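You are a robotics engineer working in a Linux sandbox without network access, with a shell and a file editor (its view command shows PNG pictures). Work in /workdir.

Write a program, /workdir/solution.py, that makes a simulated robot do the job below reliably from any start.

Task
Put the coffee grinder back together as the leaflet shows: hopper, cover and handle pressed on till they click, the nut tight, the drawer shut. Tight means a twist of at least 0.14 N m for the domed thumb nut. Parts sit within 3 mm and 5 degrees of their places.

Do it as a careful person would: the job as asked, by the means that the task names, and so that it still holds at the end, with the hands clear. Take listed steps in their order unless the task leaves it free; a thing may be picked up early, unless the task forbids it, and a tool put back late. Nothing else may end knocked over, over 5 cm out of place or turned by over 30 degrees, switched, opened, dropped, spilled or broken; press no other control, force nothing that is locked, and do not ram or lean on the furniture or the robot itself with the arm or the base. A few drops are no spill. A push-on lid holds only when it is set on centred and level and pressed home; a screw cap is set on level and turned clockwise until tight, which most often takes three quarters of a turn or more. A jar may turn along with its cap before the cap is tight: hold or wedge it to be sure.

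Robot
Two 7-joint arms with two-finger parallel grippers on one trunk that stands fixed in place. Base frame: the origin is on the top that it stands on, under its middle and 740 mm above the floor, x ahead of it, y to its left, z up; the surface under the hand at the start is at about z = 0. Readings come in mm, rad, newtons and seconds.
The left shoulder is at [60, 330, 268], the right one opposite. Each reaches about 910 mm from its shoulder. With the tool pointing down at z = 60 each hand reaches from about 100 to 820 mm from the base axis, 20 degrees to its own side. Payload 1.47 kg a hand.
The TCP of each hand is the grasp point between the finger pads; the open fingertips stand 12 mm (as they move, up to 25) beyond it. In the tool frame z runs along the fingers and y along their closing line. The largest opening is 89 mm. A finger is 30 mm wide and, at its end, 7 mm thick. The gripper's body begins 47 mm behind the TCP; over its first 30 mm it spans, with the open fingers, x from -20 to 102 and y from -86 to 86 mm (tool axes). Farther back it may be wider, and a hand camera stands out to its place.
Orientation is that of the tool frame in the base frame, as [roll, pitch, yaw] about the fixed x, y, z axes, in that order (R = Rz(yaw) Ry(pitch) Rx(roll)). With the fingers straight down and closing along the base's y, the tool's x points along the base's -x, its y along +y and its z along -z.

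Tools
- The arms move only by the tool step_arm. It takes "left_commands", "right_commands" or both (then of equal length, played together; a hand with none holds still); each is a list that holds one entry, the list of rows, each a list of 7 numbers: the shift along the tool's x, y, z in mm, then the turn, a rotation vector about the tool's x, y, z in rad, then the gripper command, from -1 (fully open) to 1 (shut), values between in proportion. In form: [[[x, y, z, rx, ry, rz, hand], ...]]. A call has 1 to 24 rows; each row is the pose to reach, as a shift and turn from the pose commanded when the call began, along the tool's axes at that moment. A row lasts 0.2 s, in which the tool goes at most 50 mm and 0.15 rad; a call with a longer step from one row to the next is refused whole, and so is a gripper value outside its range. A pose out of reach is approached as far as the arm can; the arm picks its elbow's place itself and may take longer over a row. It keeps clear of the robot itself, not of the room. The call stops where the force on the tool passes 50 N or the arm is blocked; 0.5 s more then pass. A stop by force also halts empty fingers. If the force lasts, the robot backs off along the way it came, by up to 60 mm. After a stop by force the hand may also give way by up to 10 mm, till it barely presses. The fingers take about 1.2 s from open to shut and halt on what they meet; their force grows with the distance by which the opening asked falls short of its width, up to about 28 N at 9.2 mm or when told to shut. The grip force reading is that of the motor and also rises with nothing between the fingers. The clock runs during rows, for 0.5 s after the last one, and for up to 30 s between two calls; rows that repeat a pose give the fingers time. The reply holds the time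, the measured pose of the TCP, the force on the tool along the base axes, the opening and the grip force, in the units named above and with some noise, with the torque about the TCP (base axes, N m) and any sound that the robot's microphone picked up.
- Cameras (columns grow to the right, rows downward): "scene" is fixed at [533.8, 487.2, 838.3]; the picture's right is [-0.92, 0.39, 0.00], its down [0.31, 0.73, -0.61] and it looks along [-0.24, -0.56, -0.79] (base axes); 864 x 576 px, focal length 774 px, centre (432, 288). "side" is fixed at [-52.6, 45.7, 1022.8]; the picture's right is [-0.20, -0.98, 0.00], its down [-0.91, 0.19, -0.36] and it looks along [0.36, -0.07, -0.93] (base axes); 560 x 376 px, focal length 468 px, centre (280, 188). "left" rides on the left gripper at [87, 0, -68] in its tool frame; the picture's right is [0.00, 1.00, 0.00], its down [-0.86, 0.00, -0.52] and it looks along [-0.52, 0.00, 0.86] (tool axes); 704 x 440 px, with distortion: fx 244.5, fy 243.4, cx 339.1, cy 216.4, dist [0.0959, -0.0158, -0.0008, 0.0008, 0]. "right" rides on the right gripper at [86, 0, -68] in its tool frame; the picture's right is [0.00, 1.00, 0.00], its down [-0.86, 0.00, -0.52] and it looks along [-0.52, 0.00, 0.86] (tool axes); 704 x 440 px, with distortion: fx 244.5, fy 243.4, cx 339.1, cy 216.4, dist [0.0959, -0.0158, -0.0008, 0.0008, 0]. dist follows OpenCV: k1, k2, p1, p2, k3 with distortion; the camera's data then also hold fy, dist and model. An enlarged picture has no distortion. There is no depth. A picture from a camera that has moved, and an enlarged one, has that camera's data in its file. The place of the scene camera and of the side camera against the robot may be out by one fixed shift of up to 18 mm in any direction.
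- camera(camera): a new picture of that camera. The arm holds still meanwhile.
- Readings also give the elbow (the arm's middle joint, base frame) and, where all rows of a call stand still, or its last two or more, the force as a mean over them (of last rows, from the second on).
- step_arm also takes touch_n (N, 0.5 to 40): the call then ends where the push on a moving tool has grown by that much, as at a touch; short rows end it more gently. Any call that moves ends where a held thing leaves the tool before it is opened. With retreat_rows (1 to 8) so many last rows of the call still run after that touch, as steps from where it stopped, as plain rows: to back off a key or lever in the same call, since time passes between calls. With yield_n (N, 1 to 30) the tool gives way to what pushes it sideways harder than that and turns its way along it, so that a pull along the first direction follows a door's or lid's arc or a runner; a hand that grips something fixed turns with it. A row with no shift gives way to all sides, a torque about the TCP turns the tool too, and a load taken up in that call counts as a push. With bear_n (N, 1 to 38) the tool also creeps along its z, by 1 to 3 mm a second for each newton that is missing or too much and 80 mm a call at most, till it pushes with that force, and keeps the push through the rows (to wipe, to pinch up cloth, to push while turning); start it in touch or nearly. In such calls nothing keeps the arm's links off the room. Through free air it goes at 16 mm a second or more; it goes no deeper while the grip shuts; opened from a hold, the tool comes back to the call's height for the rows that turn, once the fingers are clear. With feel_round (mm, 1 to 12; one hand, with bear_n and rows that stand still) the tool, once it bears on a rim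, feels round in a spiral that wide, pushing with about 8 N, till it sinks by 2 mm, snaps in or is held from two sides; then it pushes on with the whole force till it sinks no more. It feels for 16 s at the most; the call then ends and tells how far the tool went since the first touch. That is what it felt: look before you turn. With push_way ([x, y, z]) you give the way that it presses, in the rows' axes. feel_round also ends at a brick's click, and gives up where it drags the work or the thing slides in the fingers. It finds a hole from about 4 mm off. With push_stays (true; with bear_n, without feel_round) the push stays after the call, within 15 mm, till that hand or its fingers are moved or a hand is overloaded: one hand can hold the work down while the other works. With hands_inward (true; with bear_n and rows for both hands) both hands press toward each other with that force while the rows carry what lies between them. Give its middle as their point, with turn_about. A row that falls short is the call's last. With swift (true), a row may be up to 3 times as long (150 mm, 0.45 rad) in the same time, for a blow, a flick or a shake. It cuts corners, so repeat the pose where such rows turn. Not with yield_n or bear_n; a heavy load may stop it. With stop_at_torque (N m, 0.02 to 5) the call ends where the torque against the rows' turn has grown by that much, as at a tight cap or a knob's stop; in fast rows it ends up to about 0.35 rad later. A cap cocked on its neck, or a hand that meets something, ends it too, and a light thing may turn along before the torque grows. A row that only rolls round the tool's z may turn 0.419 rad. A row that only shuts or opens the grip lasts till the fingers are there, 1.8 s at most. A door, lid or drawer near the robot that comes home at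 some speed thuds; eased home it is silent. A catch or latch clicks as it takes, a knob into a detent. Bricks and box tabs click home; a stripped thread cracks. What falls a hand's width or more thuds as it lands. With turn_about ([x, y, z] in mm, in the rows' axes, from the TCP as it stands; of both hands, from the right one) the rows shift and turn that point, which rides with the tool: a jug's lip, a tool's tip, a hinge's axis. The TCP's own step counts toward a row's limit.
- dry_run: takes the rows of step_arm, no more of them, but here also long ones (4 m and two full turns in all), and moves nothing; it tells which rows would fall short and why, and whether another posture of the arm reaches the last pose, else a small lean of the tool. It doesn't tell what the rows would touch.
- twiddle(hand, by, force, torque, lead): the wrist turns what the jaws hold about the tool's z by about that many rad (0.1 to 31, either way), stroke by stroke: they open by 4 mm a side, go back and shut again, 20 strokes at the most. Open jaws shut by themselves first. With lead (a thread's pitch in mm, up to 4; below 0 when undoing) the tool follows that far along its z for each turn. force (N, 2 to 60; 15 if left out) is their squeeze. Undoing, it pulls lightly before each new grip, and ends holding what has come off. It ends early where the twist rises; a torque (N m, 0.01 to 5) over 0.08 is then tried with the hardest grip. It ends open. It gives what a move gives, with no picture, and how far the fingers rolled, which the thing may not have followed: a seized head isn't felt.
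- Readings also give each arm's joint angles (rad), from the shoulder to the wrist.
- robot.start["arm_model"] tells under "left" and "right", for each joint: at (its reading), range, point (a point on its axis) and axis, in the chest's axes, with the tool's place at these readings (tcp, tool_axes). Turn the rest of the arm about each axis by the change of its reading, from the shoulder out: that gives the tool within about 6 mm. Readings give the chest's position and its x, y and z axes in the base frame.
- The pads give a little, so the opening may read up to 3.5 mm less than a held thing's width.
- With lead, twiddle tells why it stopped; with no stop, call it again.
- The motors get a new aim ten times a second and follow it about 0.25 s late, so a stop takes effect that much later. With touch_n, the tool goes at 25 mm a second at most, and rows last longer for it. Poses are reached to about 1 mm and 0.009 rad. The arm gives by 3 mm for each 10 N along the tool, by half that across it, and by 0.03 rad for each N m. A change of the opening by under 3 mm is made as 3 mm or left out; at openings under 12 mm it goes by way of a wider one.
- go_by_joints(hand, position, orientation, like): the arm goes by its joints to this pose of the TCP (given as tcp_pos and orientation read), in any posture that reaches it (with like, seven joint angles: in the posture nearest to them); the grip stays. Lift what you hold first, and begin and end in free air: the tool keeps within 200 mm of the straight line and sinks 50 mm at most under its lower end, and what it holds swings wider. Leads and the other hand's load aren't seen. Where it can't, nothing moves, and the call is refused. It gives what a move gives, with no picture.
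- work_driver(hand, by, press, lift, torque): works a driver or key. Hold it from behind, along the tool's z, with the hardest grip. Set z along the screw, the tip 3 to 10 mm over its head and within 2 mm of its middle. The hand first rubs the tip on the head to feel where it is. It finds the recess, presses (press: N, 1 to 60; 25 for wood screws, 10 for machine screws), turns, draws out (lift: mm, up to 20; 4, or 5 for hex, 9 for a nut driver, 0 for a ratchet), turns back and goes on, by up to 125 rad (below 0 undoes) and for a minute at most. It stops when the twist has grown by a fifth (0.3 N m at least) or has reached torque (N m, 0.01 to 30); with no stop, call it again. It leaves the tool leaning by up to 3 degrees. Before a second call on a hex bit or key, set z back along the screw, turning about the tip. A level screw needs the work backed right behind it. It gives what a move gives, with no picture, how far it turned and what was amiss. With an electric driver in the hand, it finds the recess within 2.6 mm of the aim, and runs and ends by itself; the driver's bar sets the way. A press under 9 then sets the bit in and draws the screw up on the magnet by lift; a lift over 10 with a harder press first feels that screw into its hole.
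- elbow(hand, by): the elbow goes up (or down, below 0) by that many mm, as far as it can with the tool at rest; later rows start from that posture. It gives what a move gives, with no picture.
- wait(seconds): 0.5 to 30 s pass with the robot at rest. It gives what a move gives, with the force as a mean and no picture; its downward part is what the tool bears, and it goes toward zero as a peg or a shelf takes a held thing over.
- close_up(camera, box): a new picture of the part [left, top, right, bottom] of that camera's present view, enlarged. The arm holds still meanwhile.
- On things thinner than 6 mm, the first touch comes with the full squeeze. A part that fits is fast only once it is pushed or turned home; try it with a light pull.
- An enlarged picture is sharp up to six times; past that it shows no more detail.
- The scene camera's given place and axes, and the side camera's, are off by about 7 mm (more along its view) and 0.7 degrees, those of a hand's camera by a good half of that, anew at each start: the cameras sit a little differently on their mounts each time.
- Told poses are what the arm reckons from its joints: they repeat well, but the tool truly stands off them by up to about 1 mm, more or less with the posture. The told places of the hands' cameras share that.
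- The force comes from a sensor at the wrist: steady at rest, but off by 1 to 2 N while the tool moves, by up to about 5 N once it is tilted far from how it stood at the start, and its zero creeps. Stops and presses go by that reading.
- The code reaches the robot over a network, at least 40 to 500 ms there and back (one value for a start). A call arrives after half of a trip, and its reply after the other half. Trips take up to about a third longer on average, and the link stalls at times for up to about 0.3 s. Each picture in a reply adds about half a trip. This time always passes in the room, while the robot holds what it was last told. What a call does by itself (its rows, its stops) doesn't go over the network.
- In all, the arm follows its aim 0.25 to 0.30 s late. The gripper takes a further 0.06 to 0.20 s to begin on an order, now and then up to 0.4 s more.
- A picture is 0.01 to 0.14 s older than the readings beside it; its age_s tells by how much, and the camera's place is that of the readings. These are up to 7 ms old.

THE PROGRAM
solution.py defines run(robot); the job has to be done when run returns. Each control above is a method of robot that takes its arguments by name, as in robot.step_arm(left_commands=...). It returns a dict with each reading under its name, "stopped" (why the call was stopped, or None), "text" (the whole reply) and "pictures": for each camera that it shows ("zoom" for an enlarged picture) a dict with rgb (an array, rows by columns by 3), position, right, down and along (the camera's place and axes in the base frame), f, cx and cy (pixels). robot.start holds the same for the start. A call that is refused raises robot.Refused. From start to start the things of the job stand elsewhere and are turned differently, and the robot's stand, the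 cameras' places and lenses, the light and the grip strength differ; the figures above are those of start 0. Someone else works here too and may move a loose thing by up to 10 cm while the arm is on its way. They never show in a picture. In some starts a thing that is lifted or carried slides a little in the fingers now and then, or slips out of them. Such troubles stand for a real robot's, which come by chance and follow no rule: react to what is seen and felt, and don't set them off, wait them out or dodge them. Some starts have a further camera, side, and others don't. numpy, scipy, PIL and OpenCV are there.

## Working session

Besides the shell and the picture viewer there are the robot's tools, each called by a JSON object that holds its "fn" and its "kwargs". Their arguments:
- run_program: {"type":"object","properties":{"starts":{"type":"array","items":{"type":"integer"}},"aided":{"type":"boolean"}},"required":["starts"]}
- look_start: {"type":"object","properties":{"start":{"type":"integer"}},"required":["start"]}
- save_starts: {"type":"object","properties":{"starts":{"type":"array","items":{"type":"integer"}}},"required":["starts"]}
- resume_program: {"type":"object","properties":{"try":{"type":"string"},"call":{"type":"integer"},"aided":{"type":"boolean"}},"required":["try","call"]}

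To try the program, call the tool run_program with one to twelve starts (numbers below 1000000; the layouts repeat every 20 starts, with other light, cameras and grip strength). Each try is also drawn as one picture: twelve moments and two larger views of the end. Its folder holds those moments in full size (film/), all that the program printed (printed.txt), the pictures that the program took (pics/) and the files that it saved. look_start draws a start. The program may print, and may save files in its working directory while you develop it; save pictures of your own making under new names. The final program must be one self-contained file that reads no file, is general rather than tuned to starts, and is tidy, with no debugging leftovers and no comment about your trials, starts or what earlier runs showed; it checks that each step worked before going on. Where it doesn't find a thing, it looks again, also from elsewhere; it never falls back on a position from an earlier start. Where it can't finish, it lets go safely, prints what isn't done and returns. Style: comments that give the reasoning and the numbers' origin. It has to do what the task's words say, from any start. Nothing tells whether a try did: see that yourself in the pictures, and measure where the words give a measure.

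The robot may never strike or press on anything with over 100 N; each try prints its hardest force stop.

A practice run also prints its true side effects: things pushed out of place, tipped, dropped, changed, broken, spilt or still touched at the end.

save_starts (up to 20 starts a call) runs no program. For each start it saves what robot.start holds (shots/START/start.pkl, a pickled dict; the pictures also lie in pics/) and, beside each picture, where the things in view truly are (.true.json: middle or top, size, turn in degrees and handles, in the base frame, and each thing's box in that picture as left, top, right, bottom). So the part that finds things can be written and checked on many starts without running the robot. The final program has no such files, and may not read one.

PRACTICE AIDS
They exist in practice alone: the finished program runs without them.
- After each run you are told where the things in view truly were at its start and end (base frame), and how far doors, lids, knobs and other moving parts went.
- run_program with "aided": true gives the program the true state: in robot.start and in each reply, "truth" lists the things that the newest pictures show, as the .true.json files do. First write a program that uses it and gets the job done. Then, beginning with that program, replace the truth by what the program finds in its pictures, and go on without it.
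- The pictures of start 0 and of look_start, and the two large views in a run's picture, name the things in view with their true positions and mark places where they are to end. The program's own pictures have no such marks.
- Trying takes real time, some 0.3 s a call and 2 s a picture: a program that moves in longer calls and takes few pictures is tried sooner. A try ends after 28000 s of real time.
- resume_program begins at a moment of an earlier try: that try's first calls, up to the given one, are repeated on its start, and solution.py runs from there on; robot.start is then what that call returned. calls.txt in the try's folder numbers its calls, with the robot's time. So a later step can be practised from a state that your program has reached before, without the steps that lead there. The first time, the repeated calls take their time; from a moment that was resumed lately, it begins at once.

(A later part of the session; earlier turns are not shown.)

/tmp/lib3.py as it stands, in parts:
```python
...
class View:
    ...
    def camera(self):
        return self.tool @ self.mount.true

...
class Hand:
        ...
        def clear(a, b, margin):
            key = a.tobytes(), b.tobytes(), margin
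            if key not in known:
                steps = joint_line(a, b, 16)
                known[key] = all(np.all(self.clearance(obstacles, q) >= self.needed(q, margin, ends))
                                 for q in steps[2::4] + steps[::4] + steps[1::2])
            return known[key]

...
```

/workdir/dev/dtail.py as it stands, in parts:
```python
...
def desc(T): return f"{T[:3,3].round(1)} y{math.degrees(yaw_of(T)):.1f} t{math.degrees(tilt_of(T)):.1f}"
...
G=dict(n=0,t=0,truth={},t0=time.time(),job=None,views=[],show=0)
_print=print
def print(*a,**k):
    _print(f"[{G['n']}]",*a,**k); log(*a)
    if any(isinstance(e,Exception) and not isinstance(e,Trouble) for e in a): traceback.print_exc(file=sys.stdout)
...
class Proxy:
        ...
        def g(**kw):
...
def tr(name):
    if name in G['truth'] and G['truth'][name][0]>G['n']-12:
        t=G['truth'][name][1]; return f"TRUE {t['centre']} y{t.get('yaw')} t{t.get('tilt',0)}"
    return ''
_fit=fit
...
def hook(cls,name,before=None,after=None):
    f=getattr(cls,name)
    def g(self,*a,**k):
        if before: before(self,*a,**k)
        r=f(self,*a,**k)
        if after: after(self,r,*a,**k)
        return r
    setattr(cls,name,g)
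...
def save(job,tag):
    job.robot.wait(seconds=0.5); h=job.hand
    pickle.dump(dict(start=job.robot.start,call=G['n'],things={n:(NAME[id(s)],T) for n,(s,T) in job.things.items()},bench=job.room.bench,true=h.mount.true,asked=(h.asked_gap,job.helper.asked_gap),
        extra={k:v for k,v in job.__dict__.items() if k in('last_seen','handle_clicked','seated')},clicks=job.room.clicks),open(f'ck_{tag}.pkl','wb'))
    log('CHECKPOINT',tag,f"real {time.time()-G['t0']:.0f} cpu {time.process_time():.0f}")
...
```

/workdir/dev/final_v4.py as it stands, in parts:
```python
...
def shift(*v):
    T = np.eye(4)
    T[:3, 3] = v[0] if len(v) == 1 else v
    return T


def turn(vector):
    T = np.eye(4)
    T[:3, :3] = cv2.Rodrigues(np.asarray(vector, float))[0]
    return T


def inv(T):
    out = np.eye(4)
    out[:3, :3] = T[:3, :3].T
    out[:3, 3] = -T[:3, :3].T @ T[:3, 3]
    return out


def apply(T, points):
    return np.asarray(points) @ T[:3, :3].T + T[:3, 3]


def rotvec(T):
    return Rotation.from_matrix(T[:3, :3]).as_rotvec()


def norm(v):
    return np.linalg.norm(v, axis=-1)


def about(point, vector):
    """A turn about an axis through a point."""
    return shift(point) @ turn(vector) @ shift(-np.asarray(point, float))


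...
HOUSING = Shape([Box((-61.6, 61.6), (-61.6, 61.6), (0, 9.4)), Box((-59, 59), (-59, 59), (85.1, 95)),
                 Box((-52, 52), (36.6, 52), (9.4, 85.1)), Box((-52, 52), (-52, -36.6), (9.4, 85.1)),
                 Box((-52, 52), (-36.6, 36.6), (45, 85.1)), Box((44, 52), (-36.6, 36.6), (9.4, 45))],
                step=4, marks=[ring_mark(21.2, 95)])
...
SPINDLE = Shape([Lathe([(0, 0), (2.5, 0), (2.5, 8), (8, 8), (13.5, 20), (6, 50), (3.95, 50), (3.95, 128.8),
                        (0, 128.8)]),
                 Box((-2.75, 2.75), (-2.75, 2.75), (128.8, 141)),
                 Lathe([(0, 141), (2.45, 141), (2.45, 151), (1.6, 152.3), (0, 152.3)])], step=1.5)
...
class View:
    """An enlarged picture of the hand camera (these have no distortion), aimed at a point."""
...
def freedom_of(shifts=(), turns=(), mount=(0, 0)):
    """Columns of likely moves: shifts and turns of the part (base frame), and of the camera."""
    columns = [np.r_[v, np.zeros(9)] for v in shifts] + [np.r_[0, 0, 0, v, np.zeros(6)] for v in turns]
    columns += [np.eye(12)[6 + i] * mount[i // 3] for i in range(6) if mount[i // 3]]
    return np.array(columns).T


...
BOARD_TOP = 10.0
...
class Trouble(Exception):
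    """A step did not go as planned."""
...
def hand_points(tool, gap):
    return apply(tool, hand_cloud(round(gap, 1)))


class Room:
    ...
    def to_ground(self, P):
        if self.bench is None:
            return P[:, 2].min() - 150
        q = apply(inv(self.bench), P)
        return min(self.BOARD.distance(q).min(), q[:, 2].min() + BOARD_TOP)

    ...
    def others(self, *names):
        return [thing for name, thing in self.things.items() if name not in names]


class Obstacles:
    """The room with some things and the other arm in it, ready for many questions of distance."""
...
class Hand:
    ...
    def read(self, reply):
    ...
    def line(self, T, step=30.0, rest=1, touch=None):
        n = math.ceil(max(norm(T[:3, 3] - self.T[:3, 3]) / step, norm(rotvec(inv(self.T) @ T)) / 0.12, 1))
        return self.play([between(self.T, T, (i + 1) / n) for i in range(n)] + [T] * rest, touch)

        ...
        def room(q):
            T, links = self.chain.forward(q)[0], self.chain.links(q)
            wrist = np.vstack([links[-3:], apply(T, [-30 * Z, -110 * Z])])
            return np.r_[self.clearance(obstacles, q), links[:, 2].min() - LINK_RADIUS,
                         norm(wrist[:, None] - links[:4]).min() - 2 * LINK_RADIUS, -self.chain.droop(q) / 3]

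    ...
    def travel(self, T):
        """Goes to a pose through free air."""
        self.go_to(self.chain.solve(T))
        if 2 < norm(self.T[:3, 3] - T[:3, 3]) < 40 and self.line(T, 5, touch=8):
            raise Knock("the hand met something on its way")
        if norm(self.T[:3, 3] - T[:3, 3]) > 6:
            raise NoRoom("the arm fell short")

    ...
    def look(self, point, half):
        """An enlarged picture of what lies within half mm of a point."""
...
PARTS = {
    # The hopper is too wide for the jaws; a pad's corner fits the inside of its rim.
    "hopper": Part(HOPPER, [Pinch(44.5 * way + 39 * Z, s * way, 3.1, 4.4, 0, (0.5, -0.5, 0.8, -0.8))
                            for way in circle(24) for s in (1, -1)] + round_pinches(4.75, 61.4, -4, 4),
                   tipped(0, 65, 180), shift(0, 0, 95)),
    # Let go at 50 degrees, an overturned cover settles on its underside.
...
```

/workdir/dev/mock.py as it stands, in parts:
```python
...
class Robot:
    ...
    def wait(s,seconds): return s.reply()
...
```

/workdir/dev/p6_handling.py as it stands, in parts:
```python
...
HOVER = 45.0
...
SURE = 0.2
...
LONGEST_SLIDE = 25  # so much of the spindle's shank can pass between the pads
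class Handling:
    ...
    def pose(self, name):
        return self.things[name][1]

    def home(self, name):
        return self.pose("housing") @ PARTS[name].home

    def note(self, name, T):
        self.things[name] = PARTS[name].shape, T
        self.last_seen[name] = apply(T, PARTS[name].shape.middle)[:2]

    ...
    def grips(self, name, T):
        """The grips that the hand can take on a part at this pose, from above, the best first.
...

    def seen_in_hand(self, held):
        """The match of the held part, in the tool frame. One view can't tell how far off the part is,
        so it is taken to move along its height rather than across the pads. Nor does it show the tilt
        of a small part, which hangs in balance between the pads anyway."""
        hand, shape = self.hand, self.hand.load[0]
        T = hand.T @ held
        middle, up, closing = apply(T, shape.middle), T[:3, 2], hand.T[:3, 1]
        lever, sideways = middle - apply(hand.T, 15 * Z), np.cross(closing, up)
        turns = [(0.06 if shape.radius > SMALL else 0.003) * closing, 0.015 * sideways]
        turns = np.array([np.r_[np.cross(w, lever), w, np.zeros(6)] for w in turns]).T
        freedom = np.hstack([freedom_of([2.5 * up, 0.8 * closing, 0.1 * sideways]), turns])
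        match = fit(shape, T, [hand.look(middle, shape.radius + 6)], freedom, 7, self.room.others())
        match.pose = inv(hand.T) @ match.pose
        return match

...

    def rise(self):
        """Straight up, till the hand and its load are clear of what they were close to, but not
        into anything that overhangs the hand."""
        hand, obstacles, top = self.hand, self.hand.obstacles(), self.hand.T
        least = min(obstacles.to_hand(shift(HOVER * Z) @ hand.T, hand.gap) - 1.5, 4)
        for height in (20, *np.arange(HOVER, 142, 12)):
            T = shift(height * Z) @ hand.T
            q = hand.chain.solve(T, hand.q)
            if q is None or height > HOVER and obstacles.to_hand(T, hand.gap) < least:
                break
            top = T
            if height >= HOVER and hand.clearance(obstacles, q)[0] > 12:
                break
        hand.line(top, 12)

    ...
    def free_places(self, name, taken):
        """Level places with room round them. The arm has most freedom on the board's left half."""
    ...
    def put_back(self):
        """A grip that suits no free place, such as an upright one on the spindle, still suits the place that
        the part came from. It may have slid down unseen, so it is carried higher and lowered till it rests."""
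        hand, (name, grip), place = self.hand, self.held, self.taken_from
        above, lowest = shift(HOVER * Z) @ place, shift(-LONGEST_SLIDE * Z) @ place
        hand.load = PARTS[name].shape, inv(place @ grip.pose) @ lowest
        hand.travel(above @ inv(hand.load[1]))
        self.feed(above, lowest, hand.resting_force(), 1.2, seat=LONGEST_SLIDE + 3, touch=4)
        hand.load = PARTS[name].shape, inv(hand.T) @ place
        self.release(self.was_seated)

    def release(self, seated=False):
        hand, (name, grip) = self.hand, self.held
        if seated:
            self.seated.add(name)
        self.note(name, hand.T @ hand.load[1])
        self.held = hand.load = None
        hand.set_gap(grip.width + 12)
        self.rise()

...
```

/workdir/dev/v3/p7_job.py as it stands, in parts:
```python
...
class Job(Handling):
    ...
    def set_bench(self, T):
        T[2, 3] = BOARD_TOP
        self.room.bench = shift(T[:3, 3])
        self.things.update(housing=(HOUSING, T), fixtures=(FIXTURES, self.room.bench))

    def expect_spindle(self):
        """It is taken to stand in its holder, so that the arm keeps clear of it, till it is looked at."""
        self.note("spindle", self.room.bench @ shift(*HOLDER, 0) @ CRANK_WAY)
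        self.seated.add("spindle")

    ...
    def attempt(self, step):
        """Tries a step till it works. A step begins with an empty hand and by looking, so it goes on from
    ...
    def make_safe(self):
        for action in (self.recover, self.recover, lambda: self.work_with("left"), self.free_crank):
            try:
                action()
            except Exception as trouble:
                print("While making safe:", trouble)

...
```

View /tmp/pm.png

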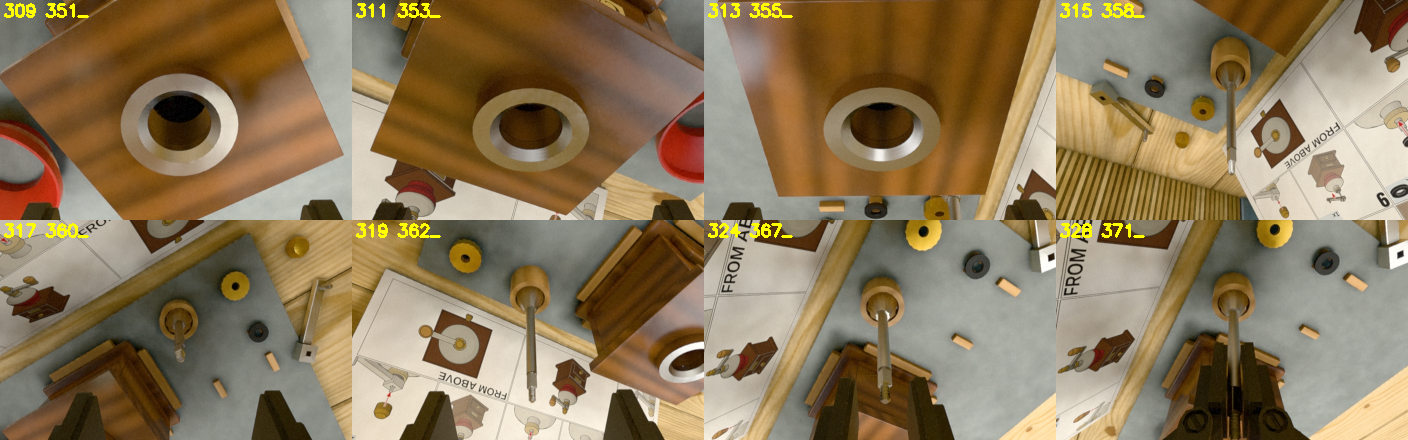

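```bash
cd /workdir && for r in runs/076_start14* runs/077_*; do f=$(ls $r/pics | head -1); echo "$r $(stat -c %y $r/pics/$f | cut -c12-19) $(stat -c %y $r/film.png | cut -c12-19)"; done; cat dev/dtail.py | head -120; grep -n "^HOVER\|^LONGEST_SLIDE\|^SPINDLE\|^HOLDER\|^BOARD_TOP\|^FIXTURES\|^SURE" -A2 solution.py; sed -n 1284,1345p solution.py
cat > solution.py <<'EOF'
import pickle
from PIL import Image
def run(robot):
    print(robot.start["text"])
    r = robot.camera(camera="left")
    Image.fromarray(r["pictures"]["left"]["rgb"]).save("dbg_left.png")
    print([t for t in r.get("truth", []) if "spindle" in str(t)] if isinstance(r.get("truth"), list) else r.get("truth"))
    r = robot.close_up(camera="scene", box=[380, 60, 620, 220])
    Image.fromarray(r["pictures"]["zoom"]["rgb"]).save("dbg_scene.png")
    print(robot.wait(seconds=0.5)["text"])
EOF
```

```text
runs/076_start140 00:00:00 00:00:00
runs/076_start141 00:00:00 00:00:00
runs/076_start142 00:00:00 00:00:00
runs/076_start143 00:00:00 00:00:00
runs/076_start144 00:00:00 00:00:00
runs/076_start147 00:00:00 00:00:00
runs/077_start138 00:00:00 00:00:00
runs/077_start139 00:00:00 00:00:00
runs/077_start145 00:00:00 00:00:00
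runs/077_start148 00:00:00 00:00:00
runs/077_start151 00:00:00 00:00:00
runs/077_start152 00:00:00 00:00:00
runs/077_start153 00:00:00 00:00:00
runs/077_start157 00:00:00 00:00:00


# ---- dev only
import pickle, time, os, sys, traceback
np.set_printoptions(suppress=True,precision=2,linewidth=200)
def desc(T): return f"{T[:3,3].round(1)} y{math.degrees(yaw_of(T)):.1f} t{math.degrees(tilt_of(T)):.1f}"
BYNAME={n:p.shape for n,p in PARTS.items()}; BYNAME.update(fixtures=FIXTURES,housing=HOUSING,runway=Job.RUNWAY)
NAME={id(s):n for n,s in BYNAME.items()}
TRUE={'grounds drawer':'drawer','burr ring':'ring','burr spindle':'spindle','knurled collar':'collar','fibre washer':'washer','grinder crank':'crank','bean hopper':'hopper','hopper cover':'cover','domed thumb nut':'nut','crank handle':'handle','grinder housing':'housing'}
def packed(v): return dict(scale=v.scale,jpg=cv2.imencode('.jpg',v.rgb,[1,97])[1],focal=v.focal,centre=v.centre,tool=v.tool,gap=2*(v.fingers[0].lo[1]+2),told=v.mount.told,true=v.mount.true)
def draw(view,items,w=520,gamma=0.75):
    im=np.ascontiguousarray(view.rgb[:,:,::-1]); im=(255*(im/255.)**gamma).astype(np.uint8)
    k=w/im.shape[1]; im=cv2.resize(im,None,fx=k,fy=k,interpolation=cv2.INTER_AREA)
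    for n,(shape,T) in enumerate(items):
        P,_=shape.edges(apply(inv(T),view.camera[:3,3])); P=apply(T,P); P=P[view.shows(P)]
        for u in (view.project(P)+0.5)*k-0.5: cv2.circle(im,(int(u[0]*8),int(u[1]*8)),7,[(0,255,0),(255,0,255),(255,255,0)][n%3],-1,cv2.LINE_AA,3)
    return im
G=dict(n=0,t=0,truth={},t0=time.time(),job=None,views=[],show=0)
_print=print
def print(*a,**k):
    _print(f"[{G['n']}]",*a,**k); log(*a)
    if any(isinstance(e,Exception) and not isinstance(e,Trouble) for e in a): traceback.print_exc(file=sys.stdout)
def log(*a):
    with open('log.txt','a') as f: _print(f"[{G['n']} {G['t']:.0f}s]",*a,file=f)
    if a and a[0] in('NOT DONE','FINISHED','TOO SLOW'): _print(*a)
class Proxy:
    def __init__(s,robot,start): s._r=robot; s.start=start; s.Refused=robot.Refused
    def __getattr__(s,k):
        f=getattr(s._r,k)
        def g(**kw):
            try: r=f(**kw)
            except s.Refused as e: log('REFUSED',k,str(e)[:200]); raise
            G['n']+=1; G['t']=r.get('time',G['t']); G.setdefault('s0',G['t']); real=time.time()-G['t0']
            if real>9000: log('TOO SLOW',real); raise SystemExit
            for t in r.get('truth') or []:
                if t['name'] in TRUE: G['truth'][TRUE[t['name']]]=(G['n'],t)
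            if r.get('heard'): log('HEARD',r['heard'])
            if r.get('stopped') and 'as much as was asked' not in r['stopped']: log('STOP',k,r['stopped'][:160])
            if k=='twiddle': log('twiddle',r.get('fingers rolled'),r.get('strokes'),r['left_tcp_pos'],r['left_ft_force'],r['left_torque'],r['left_finger_gap'],r['left_joint angles'][6],'R',r['right_ft_force'],'')
            if k=='twiddle': peek(s)
            return r
        return g
def peek(robot):
    if 'truth' in robot.start or G['truth']:
        robot.camera(camera='scene'); log('  peek',' | '.join(n+' '+tr(n)[5:] for n in('housing','hopper','cover','spindle','crank','nut','handle')))
def tr(name):
    if name in G['truth'] and G['truth'][name][0]>G['n']-12:
        t=G['truth'][name][1]; return f"TRUE {t['centre']} y{t.get('yaw')} t{t.get('tilt',0)}"
    return ''
_fit=fit
def fit(shape,T,views,freedom,reach,others=(),finest=3.0):
    M=_fit(shape,T,views,freedom,reach,others,finest); T2,s=M.pose,M.support; who=sys._getframe(1).f_code.co_name
    if who=='fit_freely': who=sys._getframe(2).f_code.co_name
    if who not in('matches','<genexpr>'):
        n=NAME[id(shape)]; d=apply(T2,shape.middle)-apply(T,shape.middle)
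        log(' fit',who,n,f'{s:.2f} e{M.evidence:.0f}',apply(T2,shape.middle).round(1),f'y{math.degrees(yaw_of(T2)):.1f} t{math.degrees(tilt_of(T2)):.1f}','moved',d.round(1),f'{math.degrees(norm(rotvec(inv(T)@T2))):.1f}deg',tr(n))
        if views and (who!='calibrate' or reach==14) and who!='levelled':
            G['show']+=1; cv2.imwrite(f"show_{G['n']:04d}_{G['show']:03d}_{n}.jpg",np.hstack([draw(v,[(shape,T2)]) for v in views[:3]]))
            pickle.dump(dict(views=[packed(v) for v in views],name=n,T=T,T2=T2,freedom=freedom,reach=reach,others=[(NAME[id(s)],P) for s,P in others],bench=G['job'].room.bench),open(f"show_{G['n']:04d}_{G['show']:03d}_{n}.pkl",'wb'))
    return M
def hook(cls,name,before=None,after=None):
    f=getattr(cls,name)
    def g(self,*a,**k):
        if before: before(self,*a,**k)
        r=f(self,*a,**k)
        if after: after(self,r,*a,**k)
        return r
    setattr(cls,name,g)
hook(Handling,'matches',after=lambda s,r,sv,n,th: log(' matches',n,th,' '.join(f'({m.support:.2f} e{m.evidence:.0f} {apply(m.pose,PARTS[n].shape.middle).round()} t{math.degrees(tilt_of(m.pose)):.0f})' for m in r[:3])))
hook(Handling,'survey',after=lambda s,r,c: pickle.dump(dict(views=[packed(v) for v in r.views],centres=c,others={n:P for n,(_,P) in s.things.items()},bench=s.room.bench),open(f"survey_{G['n']:04d}.pkl",'wb')))
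hook(Handling,'pick',before=lambda s,n,g: log('pick',n,f'lean {g.lean:.2f} cost {g.cost:.1f} gap {g.gap:.0f} w {g.width}',g.pose[:3,3]),after=lambda s,r,n,g: log(' gap',s.hand.gap))
hook(Handling,'put_down',before=lambda s,g: log('put_down',desc(g)))
hook(Handling,'check_load',after=lambda s,r: log(' load',desc(s.held[1].pose@s.hand.load[1]),s.hand.gap,tr(s.held[0])))
hook(Handling,'feed',after=lambda s,r,a,b,*x,**k: log(' fed',s.held[0],((s.hand.T@s.hand.load[1])[:3,3]-b[:3,3]).round(1)))
hook(Hand,'random_route',after=lambda s,r,*a: log(' random route',s.side,r and len(r)))
hook(Hand,'resting_force',after=lambda s,r: log('  force',s.T[:3,3].round(1),r))
hook(Hand,'line',after=lambda s,r,*a,**k: k.get('rest')==2 and log('  push',s.T[:3,3].round(1),s.force))
hook(Job,'calibrate',after=lambda s,r: log('mount',desc(inv(s.hand.mount.told)@s.hand.mount.true)))
hook(Job,'see_spindle',after=lambda s,r: log('spindle tip',s.spindle_tip()-s.on_axis(205.3),desc(s.pose('spindle')),tr('spindle')))
hook(Job,'free_crank',after=lambda s,r: peek(s.robot))
hook(Job,'press',after=lambda s,r,*a,**k: peek(s.robot))
hook(Job,'aim_crank',after=lambda s,r,*a: peek(s.robot))
hook(Job,'pinch_handle',after=lambda s,r,*a: peek(s.robot))
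hook(Hand,'set_gap',after=lambda s,r,g,give_way=None: give_way and log('  pinch',g,s.gap,s.T[:3,3].round(1),s.T[:3,1],s.force,s.robot.wait(seconds=0.5)['left_grip_force']))
def save(job,tag):
    job.robot.wait(seconds=0.5); h=job.hand
    pickle.dump(dict(start=job.robot.start,call=G['n'],things={n:(NAME[id(s)],T) for n,(s,T) in job.things.items()},bench=job.room.bench,true=h.mount.true,asked=(h.asked_gap,job.helper.asked_gap),
        extra={k:v for k,v in job.__dict__.items() if k in('last_seen','handle_clicked','seated')},clicks=job.room.clicks),open(f'ck_{tag}.pkl','wb'))
    log('CHECKPOINT',tag,f"real {time.time()-G['t0']:.0f} cpu {time.process_time():.0f}")
def restore(robot,path):
    d=pickle.load(open('/workdir/runs/'+path,'rb')); G['n']=d['call']
    job=Job(Proxy(robot,d['start'])); h=job.hand; h.read(robot.start); job.helper.read(robot.start)
    job.things.update({n:(BYNAME[s],T) for n,(s,T) in d['things'].items()}); job.room.bench=d['bench']
    h.mount.true=d['true']; h.asked_gap,job.helper.asked_gap=d['asked']; job.__dict__.update(d['extra']); job.seated=set(d['extra'].get('seated') or d['extra'].get('built_in',set())|{'spindle'}); job.room.clicks=d.get('clicks',len(d['extra'].get('clicked',())))
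    return job
def run(robot):
    job=G['job']=restore(robot,RESUME) if RESUME else Job(Proxy(robot,robot.start))
    if RESUME and '/cal/' in RESUME: job.hand.mount.true=job.hand.mount.told; job.set_bench(job.calibrate())
    first=int(RESUME.split('ck_')[1][:-4])+1 if RESUME else 0
    for i,(name,step) in enumerate(job.steps()):
        if first<=i<=LAST:
            log('=====',name)
            if not job.attempt(step): log('NOT DONE',name); return
            save(job,i)
    log('FINISHED')
def _swing(s,r,q):
    if norm(s.chain.links(q)-s.chain.links(s.q)).max()>20: log('  swing off',s.side,round(norm(s.chain.links(q)-s.chain.links(s.q)).max()),q,s.q,s.clearance(s.obstacles(),q),s.clearance(s.obstacles(),s.q))
hook(Hand,'swing_to',after=_swing)
279:SPINDLE = Shape([Lathe([(0, 0), (2.5, 0), (2.5, 8), (8, 8), (13.5, 20), (6, 50), (3.95, 50), (3.95, 128.8),
280-                        (0, 128.8)]),
281-                 Box((-2.75, 2.75), (-2.75, 2.75), (128.8, 141)),
--
301:HOLDER = 55, -125
302:FIXTURES = Shape(BATTENS + [Lathe([(14.7, 0), (19.5, 0), (19.5, 31), (14.7, 31)], shift(*HOLDER, 0))]
303-                 + [Box((-59, -35), (y - 4, y + 4), (0, 8)) for y in (-125, -195)]
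304-                 + [Box((-10.5, 0.5), (-205, -185), (0, 8)), Box((47.5, 62.5), (-207, -183), (0, 6))], step=3)
--
561:BOARD_TOP = 10.0
562-LINK_RADIUS = 68
563-# The right hand may begin beyond the bench's side wall. These joint angles lead it back under the rail,
--
1300:SPINDLE_TIP = 152.3
1301-
1302-# In the order of size, in which they are searched for.
--
1340:HOVER = 45.0
1341-# A fit's support is 0.25 to 0.6 for a part seen close up, and under 0.15 for chance edges.
1342:SURE = 0.2
1343-SMALL = 25  # collar, washer, nut and handle fit in a ball of this radius
1344:LONGEST_SLIDE = 25  # so much of the spindle's shank can pass between the pads
1345-
1346-
    def stance(self, rest, grip):
        """Its pose on this rest, over the origin, or None if the grip can't set it down like that.
        Where a fingertip reaches the ground first, a round part may be let go up to 5 mm above it."""
        side = np.cross(Z, grip.pose[:3, 1])
        downs = [rest[2] * Z + s * rest[0] * side for s in (1, -1)] if self.round else [rest]
        down = max(downs, key=lambda d: d @ grip.pose[:3, 2])
        if down @ grip.pose[:3, 2] < 0.5:
            return None
        T = turn(swing(down, -Z)) @ shift(-self.shape.middle)
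        T = shift(-apply(T, self.shape.cloud)[:, 2].min() * Z) @ T
        lowest = min(hand_points(T @ grip.pose, min(gap, WIDEST))[:, 2].min() for gap in (grip.width, grip.width + 12))
        short = max(0.5 - lowest, 0)
        return shift(short * Z) @ T if short < (5 if self.round else 0.2) else None


CRANK_WAY = turn(-math.pi / 2 * Z)  # the leaflet shows the crank on the drawer's right
SPINDLE_TIP = 152.3

# In the order of size, in which they are searched for.
PARTS = {
    # The hopper is too wide for the jaws; a pad's corner fits the inside of its rim.
    "hopper": Part(HOPPER, [Pinch(44.5 * way + 39 * Z, s * way, 3.1, 4.4, 0, (0.5, -0.5, 0.8, -0.8))
                            for way in circle(24) for s in (1, -1)] + round_pinches(4.75, 61.4, -4, 4),
                   tipped(0, 65, 180), shift(0, 0, 95)),
    # Let go at 50 degrees, an overturned cover settles on its underside.
    "cover": Part(COVER, round_pinches(31, 25, 5) + round_pinches(2.6, 84.6, -2, 6),
                  tipped(0, 50, 140, 180), shift(0, 0, 131)),
    # Where there is no room to span the drawer, it is first moved by one of its walls.
    "drawer": Part(DRAWER, flat_pinches((20, 0, 22), Y, 69, 13) + flat_pinches((40, 0, 22), Y, 69, 13, 2)
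                   + flat_pinches((20, 0, 17.5), Z, 35, 50, 5) + flat_pinches((90.85, 0, 24), X, 4.3, 13, 5)
                   + flat_pinches((40, 32.65, 24), Y, 3.7, 13, 5) + flat_pinches((40, -32.65, 24), Y, 3.7, 13, 5),
                   [-Z, X, (0.06, 1, 0), (0.06, -1, 0), (0.03, 0, 1)], shift(-52, 0, 10), round=False),
    "spindle": Part(SPINDLE, round_pinches(116, 7.9, 12) + round_pinches(70, 7.9, 12, 3),
                    tipped(94), shift(0, 0, 53) @ CRANK_WAY),
    "ring": Part(RING, round_pinches(27, 52.2, 2.5) + round_pinches(27, 52.2, 15, 3),
                 tipped(0, 74, 180), shift(0, 0, 73)),
    # Pinched along its length, at an upper corner of its hub, a crank on its side can be stood up.
    "crank": Part(CRANK, flat_pinches((0, 0, 7), Y, 20.2, 5) + flat_pinches((30, 0, 3.5), Y, 12, 2.8, 1.5)
                  + flat_pinches((0, 0, 11.5), X, 20.2, 11, 3) + flat_pinches((CRANK_PIN, 0, 18), X, 5.8, 50, 7)
                  + flat_pinches((0, 6.8, 11), X, 20.2, 10.3, 5) + flat_pinches((0, -6.8, 11), X, 20.2, 10.3, 5)
                  + flat_pinches((0, 0, 7.1), Z, 14.2, 50, 5) + flat_pinches((30, 0, 3.5), Z, 7, 50, 5),
                  [-Z, (0.06, 1, 0), (0.06, -1, 0), (-0.12, 0, 1)], shift(0, 0, 180.2) @ CRANK_WAY, round=False),
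    "collar": Part(COLLAR, round_pinches(4.1, 29.7, 3.1), tipped(0, 90), shift(0, 0, 168)),
    "handle": Part(HANDLE, round_pinches(23, 29, 10), tipped(0, 76, 116, 168),
                   CRANK_WAY @ shift(CRANK_PIN, 0, 187.2)),
    "washer": Part(WASHER, round_pinches(2, 22.1, 1.3), tipped(0), shift(0, 0, 176.2)),
    "nut": Part(NUT, round_pinches(6, 21.6, 4), tipped(0, 90, 115, 174), shift(0, 0, 194.4)),
}


# ============================================================================
# Finding, picking up and setting down. The left arm has the room for it; the
# right one is hemmed in by the side wall and only helps out.
# ============================================================================

YAWS = wrap(np.arange(24) * math.pi / 12)
HOVER = 45.0
# A fit's support is 0.25 to 0.6 for a part seen close up, and under 0.15 for chance edges.
SURE = 0.2
SMALL = 25  # collar, washer, nut and handle fit in a ball of this radius
LONGEST_SLIDE = 25  # so much of the spindle's shank can pass between the pads
```

{"fn": "resume_program", "kwargs": {"try": "runs/077_start138", "call": 332, "aided": true}}

```text
start 138: the program ran to its end; ended at 634 s after 3 calls; force stops 0; side effects: box grinder spindle is still touched; picture: runs/078_start138/film.png
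truly, at the start (base frame, mm): grounds drawer middle [243.0, -253.0, 29.0], turned 52.0 degrees; burr ring middle [293.0, 32.0, 26.0], turned -114.0 degrees; burr spindle middle [475.0, -180.0, 86.0], turned -90.0 degrees; knurled collar middle [475.0, -250.0, 20.0], turned -90.0 degrees; fibre washer middle [415.0, -250.0, 20.0], turned -90.0 degrees; grinder crank middle [394.0, -311.0, 18.0], turned -39.0 degrees; bean hopper middle [415.0, 96.0, 32.0], turned -179.0 degrees; hopper cover middle [274.0, -83.0, 29.0], turned -138.0 degrees; domed thumb nut middle [475.0, -329.0, 10.0], turned -103.0 degrees; crank handle middle [414.0, 195.0, 17.0], turned -42.0 degrees; blue hand towel middle [208.0, -487.0, 585.0], its own corners [[335.0, -486.0, 433.0], [98.0, -479.0, 444.0], [73.0, -490.0, 456.0], [343.0, -497.0, 461.0]], 6% lying open; grinder housing middle [420.0, -55.0, 58.0], turned -90.0 degrees; coffee grinder leaflet middle [637.0, -109.0, 133.0], turned -91.0 degrees; coffee grinder work board middle [365.0, -55.0, 21.0], turned -90.0 degrees
truly, at the end (base frame, mm): grounds drawer middle [404.0, -54.0, 39.0], turned -90.0 degrees; burr ring middle [422.0, -54.0, 99.0], turned -97.0 degrees; burr spindle middle [427.0, -68.0, 180.0], turned -102.0 degrees; knurled collar middle [475.0, -250.0, 20.0], turned -90.0 degrees; fibre washer middle [415.0, -250.0, 20.0], turned -90.0 degrees; grinder crank middle [394.0, -311.0, 18.0], turned -39.0 degrees; bean hopper middle [415.0, 96.0, 32.0], turned -179.0 degrees; hopper cover middle [161.0, 85.0, 19.0], turned -168.0 degrees; domed thumb nut middle [475.0, -329.0, 10.0], turned -103.0 degrees; crank handle middle [414.0, 195.0, 17.0], turned -42.0 degrees; grinder housing middle [421.0, -55.0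, 58.0], turned -90.0 degrees; coffee grinder work board middle [365.0, -55.0, 21.0], turned -90.0 degrees; coffee grinder leaflet middle [637.0, -109.0, 133.0], turned -91.0 degrees; blue hand towel middle [208.0, -487.0, 585.0], its own corners [[335.0, -486.0, 433.0], [98.0, -479.0, 444.0], [73.0, -490.0, 456.0], [343.0, -497.0, 461.0]], 6% lying open
time: 631.4
left_tcp_pos: [423.0, -53.6, 273.7]
left_orientation: [-3.138, -0.003, -1.045]
left_ft_force: [-0.5, 0.3, 0.0]
left_torque: [0.01, 0.04, 0.0]
left_finger_gap: 4.4
left_grip_force: 26.3
left_joint angles: [0.656, 0.173, 0.173, 1.702, -0.033, 1.267, -0.208]
left_elbow: [134.9, 260.8, 548.2]
right_tcp_pos: [499.7, -280.0, 687.5]
right_orientation: [-3.141, -1.103, 0.004]
right_ft_force: [-0.5, -1.7, -1.7]
right_torque: [0.09, -0.3, 0.24]
right_finger_gap: 88.8
right_grip_force: 0.0
right_joint angles: [-0.108, -0.562, 0.159, 1.784, 0.023, 0.812, 0.07]
right_elbow: [-50.9, -310.1, 544.0]
left joints allow a turn about the tool's z of: [2.793, -3.316]
chest position: [-0.0, -0.0, 268.0]
chest axes: [[1.0, 0.0, 0.0], [0.0, 1.0, 0.0], [0.0, 0.0, 1.0]]
head pan, tilt: [-0.188, 1.131]
stopped in row 3 (left hand): the force on the tool changed by as much as was asked; the commanded pose now lies on the row's line, as far along as the tool got
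[{'name': 'burr spindle', 'centre': [427.0, -68.0, 180.0], 'size': [28.0, 28.0, 152.0], 'yaw': -102.0, 'tilt': 12, 'foot_top_z': [102.0, 258.0]}]
time: 633.5
left_tcp_pos: [423.2, -54.1, 273.9]
left_orientation: [-3.138, -0.003, -1.045]
left_ft_force: [-0.4, 0.3, -0.1]
left_mean force: [-0.32, 0.18, -0.03]
left_torque: [-0.03, 0.02, 0.01]
left_finger_gap: 4.4
left_grip_force: 26.6
left_joint angles: [0.658, 0.173, 0.173, 1.7, -0.033, 1.267, -0.208]
left_elbow: [134.9, 260.8, 548.2]
right_tcp_pos: [499.7, -280.0, 687.5]
right_orientation: [-3.141, -1.103, 0.004]
right_ft_force: [-0.6, -1.6, -1.6]
right_mean force: [-0.51, -1.53, -1.59]
right_torque: [0.08, -0.3, 0.24]
right_finger_gap: 88.8
right_grip_force: 0.1
right_joint angles: [-0.108, -0.562, 0.159, 1.784, 0.023, 0.812, 0.07]
right_elbow: [-50.9, -310.1, 544.0]
chest position: [-0.0, -0.0, 268.0]
chest axes: [[1.0, 0.0, 0.0], [0.0, 1.0, 0.0], [0.0, 0.0, 1.0]]
head pan, tilt: [-0.188, 1.131]
```

```bash
cd /workdir && cp dev/final_v4.py solution.py && d=$(ls -d runs/078* | tail -1) && ls $d && python3 -c "
from PIL import Image
import sys
a=Image.open('$d/dbg_left.png'); b=Image.open('$d/dbg_scene.png')
m=Image.new('RGB',(a.width+b.width,max(a.height,b.height))); m.paste(a,(0,0)); m.paste(b,(a.width,0)); m.save('/tmp/dbg.png')"
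```

```text
calls.txt
dbg_left.png
dbg_scene.png
film
film.png
pics
printed.txt
solution.py
```

View /tmp/dbg.png

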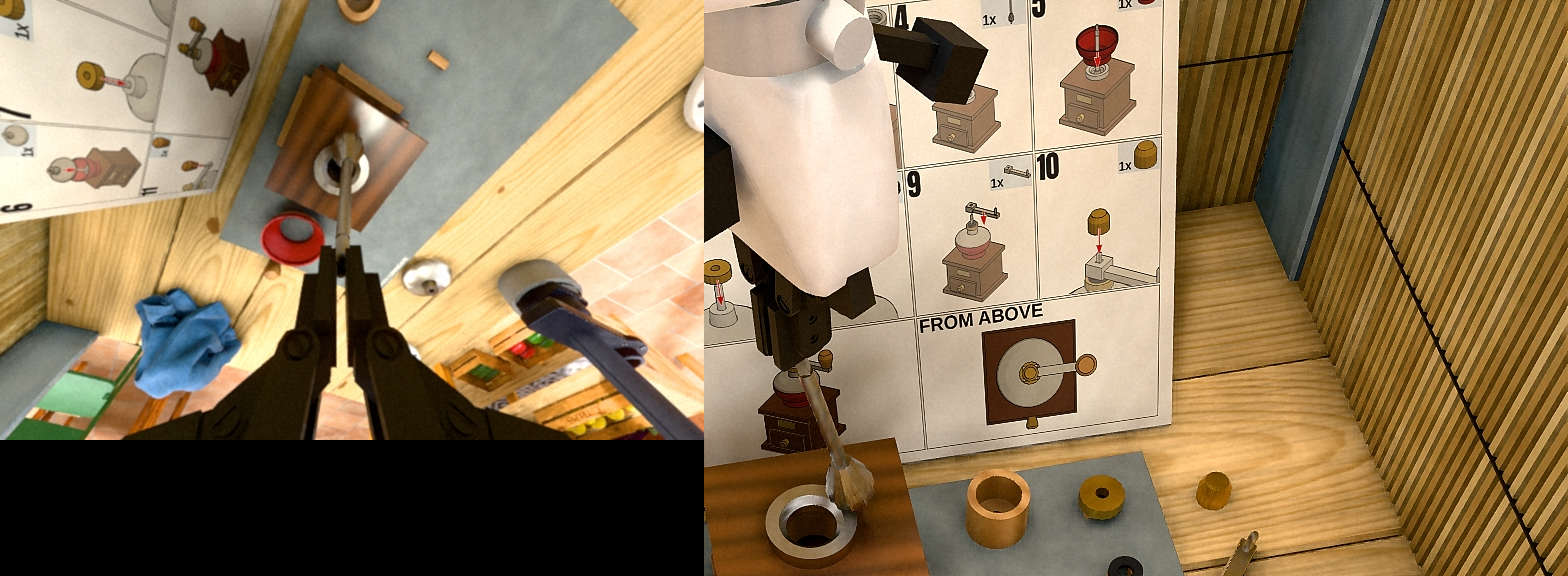

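{"fn": "save_starts", "kwargs": {"starts": [138]}}

```text
shots/138: start.pkl, pics/000_scene.true.json, pics/000_right.true.json, pics/000_left.true.json, pics/000_side.true.json
```

```bash
cd /workdir && mkdir -p dev/v4src && cp dev/p[0-7]* dev/v4src/ && python3 - <<'EOF'
p='dev/p6_handling.py'; s=open(p).read()
def rep(a,b):
    global s
    assert s.count(a)==1,a
    s=s.replace(a,b)
rep("def seen_in_hand(self, held):","def seen_in_hand(self, held, view=None):")
rep("match = fit(shape, T, [hand.look(middle, shape.radius + 6)], freedom, 7, self.room.others())",
    "match = fit(shape, T, [view or hand.look(middle, shape.radius + 6)], freedom, 7, self.room.others())")
rep('''    def rise(self):
''','''    def find_load(self):
        """The held part's pose in the tool frame, where it may have slid and swung further than one fit
        reaches. The guesses lie about that reach apart: 8 mm, and 0.06 rad on the spindle's length."""
        hand, shape, grip = self.hand, self.hand.load[0], self.held[1]
        view = hand.look(apply(hand.T @ self.first_seen, shape.middle), shape.radius + LONGEST_SLIDE)
        guesses = [about(15 * Z, angle * Y) @ shift(-slide * hand.T[2, :3]) @ self.first_seen
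                   for slide in range(0, 33, 8) for angle in 0.06 * np.arange(-6, 7)]
        best = max((self.seen_in_hand(guess, view) for guess in guesses), key=lambda match: match.support)
        change = best.pose @ inv(self.first_seen) if best.support > 0.75 * SURE else np.eye(4)
        return change @ inv(grip.pose)

    def rise(self):
''')
rep('''the part came from. It may have slid down unseen, so it is carried higher and lowered till it rests."""
        hand, (name, grip), place = self.hand, self.held, self.taken_from
''','''the part came from. The hand leans to undo a swing between the pads. One view shows a slide
        poorly, so the part is carried higher and lowered till it rests."""
        hand, name, place = self.hand, self.held[0], self.taken_from
''')
rep("hand.load = PARTS[name].shape, inv(place @ grip.pose) @ lowest","hand.load = PARTS[name].shape, self.find_load() @ inv(place) @ lowest")
rep('''    def release(self, seated=False):
''','''    def let_go(self):
        """The last resort for a part that can't be set down as planned. It is lowered over a free place
        till it touches, and only then released. It may tip over there, so it is looked for afterwards."""
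        hand = self.hand
        if not (self.held and hand.load):
            return
        name, points = self.held[0], apply(hand.T @ hand.load[1], hand.load[0].cloud)
        raised = shift(HOVER * Z - points[points[:, 2].argmin()]) @ hand.T
        for place in self.free_places(name, Obstacles(self.room, self.room.others(name))):
            try:
                hand.travel(shift(place) @ raised)
                break
            except NoRoom:
                continue
        depth = self.room.to_ground(hand_points(hand.T, hand.gap)) - 3
        hand.line(shift(-depth * Z) @ hand.T, 2, touch=4)
        self.dropped = name
        self.release()

    def release(self, seated=False):
''')
open(p,'w').write(s)
p='dev/p7_job.py'; s=open(p).read()
rep("for action in (self.recover, self.recover, lambda","for action in (self.recover, self.recover, self.let_go, lambda")
open(p,'w').write(s)
EOF
sed -n 341,372p dev/final_v4.py; sed -n 720,728p dev/final_v4.py; sed -n 1347,1373p dev/final_v4.py; cat runs/077_start138/pics/371_zoom.json; ls runs/077_start138/pics | grep zoom.png | head -12 | tr '\n' ' '; head -30 runs/077_start138/calls.txt | cut -d' ' -f1,4 | tr '\n' ';'
cat > dev/t138.py <<'EOF'

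import json, glob
from PIL import Image
def pic(f):
    d=json.load(open(f[:-4]+'.json')); d['rgb']=np.array(Image.open(f).convert('RGB')); return d
class Fake:
    def __init__(s,start): s.start=start
def build(robot):
    start=pickle.load(open('/workdir/shots/138/start.pkl','rb'))
    job=G['job']=Job(Proxy(robot,start) if robot else Fake(start)); h=job.hand
    T=shift(420,-55,BOARD_TOP); job.set_bench(T)
    fs=sorted(glob.glob('/workdir/runs/077_start138/pics/*_zoom.png'),key=lambda f:int(f.split('/')[-1].split('_')[0]))
    views=[View(pic(f),h.mount,88,apply(T,HOUSING.middle)) for f in fs[3:9]]
    for reach in (14,6,3):
        k=reach/14
        m=_fit(HOUSING,T,views,freedom_of([3*k*X,3*k*Y,0.15*Z],[0.02*k*Z],(4*k+0.5,0.01*k+0.002)),reach,job.room.others('housing','fixtures')); T=m.pose
    _print('cal',m.support,desc(T),desc(inv(h.mount.told)@h.mount.true))
    job.set_bench(T); job.expect_spindle(); S=job.pose('spindle')
    for n in('drawer','ring'): job.note(n,job.home(n)); job.seated.add(n)
    for n,c,y in(('collar',(475,-250,20),0),('washer',(415,-250,20),0),('hopper',(415,96,32),0),('cover',(161,85,19),0),('nut',(475,-329,10),0),('handle',(414,195,17),0),('crank',(394,-311,18),-39)):
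        job.note(n,shift(*c)@turn(math.radians(y)*Z)@shift(-PARTS[n].shape.middle))
    v=View(pic('/workdir/runs/077_start138/pics/371_zoom.png'),h.mount,6,apply(S,SPINDLE.middle))
    grip=min(job.grips('spindle',S),key=lambda g:norm(rotvec(inv(S@g.pose)@v.tool))+0.02*norm((S@g.pose-v.tool)[:3,3]))
    _print('grip',grip.lean,desc(S@grip.pose),desc(v.tool)); grip.pose=inv(S)@v.tool
    del job.things['spindle']; job.taken_from,job.was_seated=S,True; job.seated.discard('spindle')
    job.held,h.load=('spindle',grip),(SPINDLE,inv(grip.pose)); h.T=v.tool; h.asked_gap=0
    seen=job.seen_in_hand(inv(grip.pose),v); job.first_seen=seen.pose; _print('first',seen.support,desc(grip.pose@seen.pose))
    return job
fit=_fit
hook(Handling,'find_load',after=lambda s,r: print('find_load',apply(s.hand.T@r,SPINDLE.middle),desc(s.hand.T@r),tr('spindle')))
hook(Handling,'let_go',before=lambda s: print('let_go',bool(s.held)))
def run(robot):
    job=build(robot); job.hand.read(robot.start); job.helper.read(robot.start)
    if MODE=='letgo':
        def no(): raise Trouble('forced')
        job.put_back=no
    job.make_safe(); job.robot.camera(camera='scene'); print('safe',job.held,job.hand.gap,tr('spindle'),f"real {time.time()-G['t0']:.0f}")
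    print('spindle step',job.attempt(job.fit_spindle),f"real {time.time()-G['t0']:.0f}")
EOF
cat > dev/b138.sh <<'EOF'
cd /workdir; (cat dev/p[1-7]*.py dev/dtail.py dev/t138.py; echo "MODE='$1'") > solution.py
EOF
bash dev/b138.sh normal; mkdir -p /tmp/w && cd /tmp/w && python3 -c "
exec(open('/workdir/solution.py').read()); build(None)"
```

```text
class Mount:
    """Where the hand camera sits in the tool frame: as told, and as it truly does."""

    def __init__(self, told):
        self.told, self.true = told, told


def clearness(gx, gy, nx, ny):
    """How clearly (0 to 1) colour gradients show an edge with this normal, and their size along it.
    A gradient of 0.025 a pixel, about that of the bench's wood grain, counts half."""
    across = norm(gx * nx + gy * ny)
    return np.maximum(across - 1.5 * norm(gy * nx - gx * ny), 0) / (across + 0.025), across


class View:
    """An enlarged picture of the hand camera (these have no distortion), aimed at a point."""

    known = ()  # ends of the lines in the picture whose edges are left out

    def __init__(self, picture, mount, gap, aim):
        self.rgb, self.mount = picture["rgb"], mount
        self.focal = np.array([picture["f"], picture.get("fy", picture["f"])])
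        self.centre = np.array([picture["cx"], picture["cy"]]) - 0.5
        self.size = np.array(self.rgb.shape[1::-1])
        self.tool = frame_of(picture) @ inv(mount.told)
        self.fingers = [Box(*zip(b.lo - 2, b.hi + 2)) for b in fingers(gap) + PALM[:1]]
        self.slopes = {}
        self.scale = self.pixels_per_mm(aim)

    @property
    def camera(self):
        return self.tool @ self.mount.true
        return min(d.min() for d in distances)

    def to_ground(self, P):
        if self.bench is None:
            return P[:, 2].min() - 150
        q = apply(inv(self.bench), P)
        return min(self.BOARD.distance(q).min(), q[:, 2].min() + BOARD_TOP)

    def to_towel(self, P):
class Handling:
    def __init__(self, robot):
        self.robot, self.room = robot, Room()
        self.hand, self.helper = Hand(robot, "left", self.room), Hand(robot, "right", self.room)
        self.hand.other, self.helper.other = self.helper, self.hand
        self.things = self.room.things
        self.last_seen = {}
        self.held = None      # the name and grip of what was picked up
        self.first_seen = None  # its pose in the tool frame as it looked before it was lifted
        self.taken_from, self.was_seated = None, False  # the pose that it had, and whether in a seat or holder
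        self.dropped = None   # the name of a part that slipped out and has not been seen since
        self.missed = []      # tool poses at which picking up or setting down went wrong
        self.seated = set()  # the parts that stand in a seat or holder
        self.keep_free = []   # (shape, pose)s of spaces where nothing may be put down

    def pose(self, name):
        return self.things[name][1]

    def home(self, name):
        return self.pose("housing") @ PARTS[name].home

    def note(self, name, T):
        self.things[name] = PARTS[name].shape, T
        self.last_seen[name] = apply(T, PARTS[name].shape.middle)[:2]

    # ---- Finding

{"position": [519.7, -253.2, 209.7], "right": [-0.8671, -0.498, 0.0046], "down": [-0.4252, 0.7449, 0.5142], "along": [-0.2595, 0.4439, -0.8577], "f": 399.0, "cx": 353.3, "cy": 199.1, "age_s": 0.019}002_zoom.png 006_zoom.png 010_zoom.png 045_zoom.png 048_zoom.png 051_zoom.png 053_zoom.png 056_zoom.png 058_zoom.png 060_zoom.png 064_zoom.png 067_zoom.png 1 go_by_joints;2 close_up;3 go_by_joints;4 go_by_joints;5 close_up;6 go_by_joints;7 go_by_joints;8 close_up;9 go_by_joints;10 go_by_joints;11 go_by_joints;12 go_by_joints;13 go_by_joints;14 go_by_joints;15 go_by_joints;16 go_by_joints;17 go_by_joints;18 go_by_joints;19 go_by_joints;20 go_by_joints;21 go_by_joints;22 go_by_joints;23 go_by_joints;24 go_by_joints;25 go_by_joints;26 go_by_joints;27 go_by_joints;28 go_by_joints;29 go_by_joints;30 go_by_joints;cal 0.37123809363365357 [420.7 -54.4  10.3] y0.2 t0.0 [-1.   1.2  4.4] y0.3 t0.2
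grip 0.0 [ 475.7 -179.4  140.8] y-60.0 t180.0 [ 477.5 -178.9  140.9] y-60.2 t179.7
first 0.16944411669063117 [-12.6  -7.1   3.9] y-0.2 t7.2
```

```bash
cd /workdir && python3 - <<'EOF'
p='dev/p6_handling.py'; s=open(p).read()
def rep(a,b):
    global s
    assert s.count(a)==1,a
    s=s.replace(a,b)
rep('''        hand, shape, grip = self.hand, self.hand.load[0], self.held[1]
        view = hand.look(apply(hand.T @ self.first_seen, shape.middle), shape.radius + LONGEST_SLIDE)
        guesses = [about(15 * Z, angle * Y) @ shift(-slide * hand.T[2, :3]) @ self.first_seen
''','''        hand, shape, held = self.hand, self.hand.load[0], inv(self.held[1].pose)
        view = hand.look(apply(hand.T @ held, shape.middle), shape.radius + LONGEST_SLIDE)
        guesses = [about(15 * Z, angle * Y) @ shift(-slide * hand.T[2, :3]) @ held
''')
rep('''        change = best.pose @ inv(self.first_seen) if best.support > 0.75 * SURE else np.eye(4)
        return change @ inv(grip.pose)
''','''        return best.pose if best.support > SURE else held
''')
open(p,'w').write(s)
EOF
cat >> dev/t138.py <<'EOF'
_sih=Handling.seen_in_hand; SEEN=[]
def _s(s,held,view=None):
    m=_sih(s,held,view); SEEN.append((m.support,m.evidence,desc(s.hand.T@m.pose))); return m
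Handling.seen_in_hand=_s
hook(Handling,'find_load',before=lambda s:SEEN.clear(),after=lambda s,r:[print('   ',round(a,2),round(b),c) for a,b,c in sorted(SEEN,reverse=True)[:5]])
EOF
bash dev/b138.sh normal; cd /tmp/w && time python3 -c "
exec(open('/workdir/solution.py').read()); j=build(None)
v=View(pic('/workdir/runs/077_start138/pics/371_zoom.png'),j.hand.mount,6,apply(j.taken_from,SPINDLE.middle)); j.hand.look=lambda *a:v; j.find_load()"
```

```text
cal 0.37123809363365357 [420.7 -54.4  10.3] y0.2 t0.0 [-1.   1.2  4.4] y0.3 t0.2
grip 0.0 [ 475.7 -179.4  140.8] y-60.0 t180.0 [ 477.5 -178.9  140.9] y-60.2 t179.7
first 0.16944411669063117 [-12.6  -7.1   3.9] y-0.2 t7.2
[0] find_load [ 472.64 -172.82   80.41] [ 466.  -163.3    5.1] y-90.3 t8.8 
[0]     0.26 16 [ 466.  -163.3    5.1] y-90.3 t8.8
[0]     0.25 14 [ 463.8 -156.2  -15.2] y-90.4 t10.4
[0]     0.25 15 [ 465.9 -163.2    5. ] y-90.3 t8.7
[0]     0.25 15 [ 464.4 -158.2  -11.5] y-90.4 t9.9
[0]     0.25 14 [ 463.4 -155.8  -16.3] y-90.5 t10.7
real	0m10.816s
user	0m13.650s
sys	0m0.146s
```

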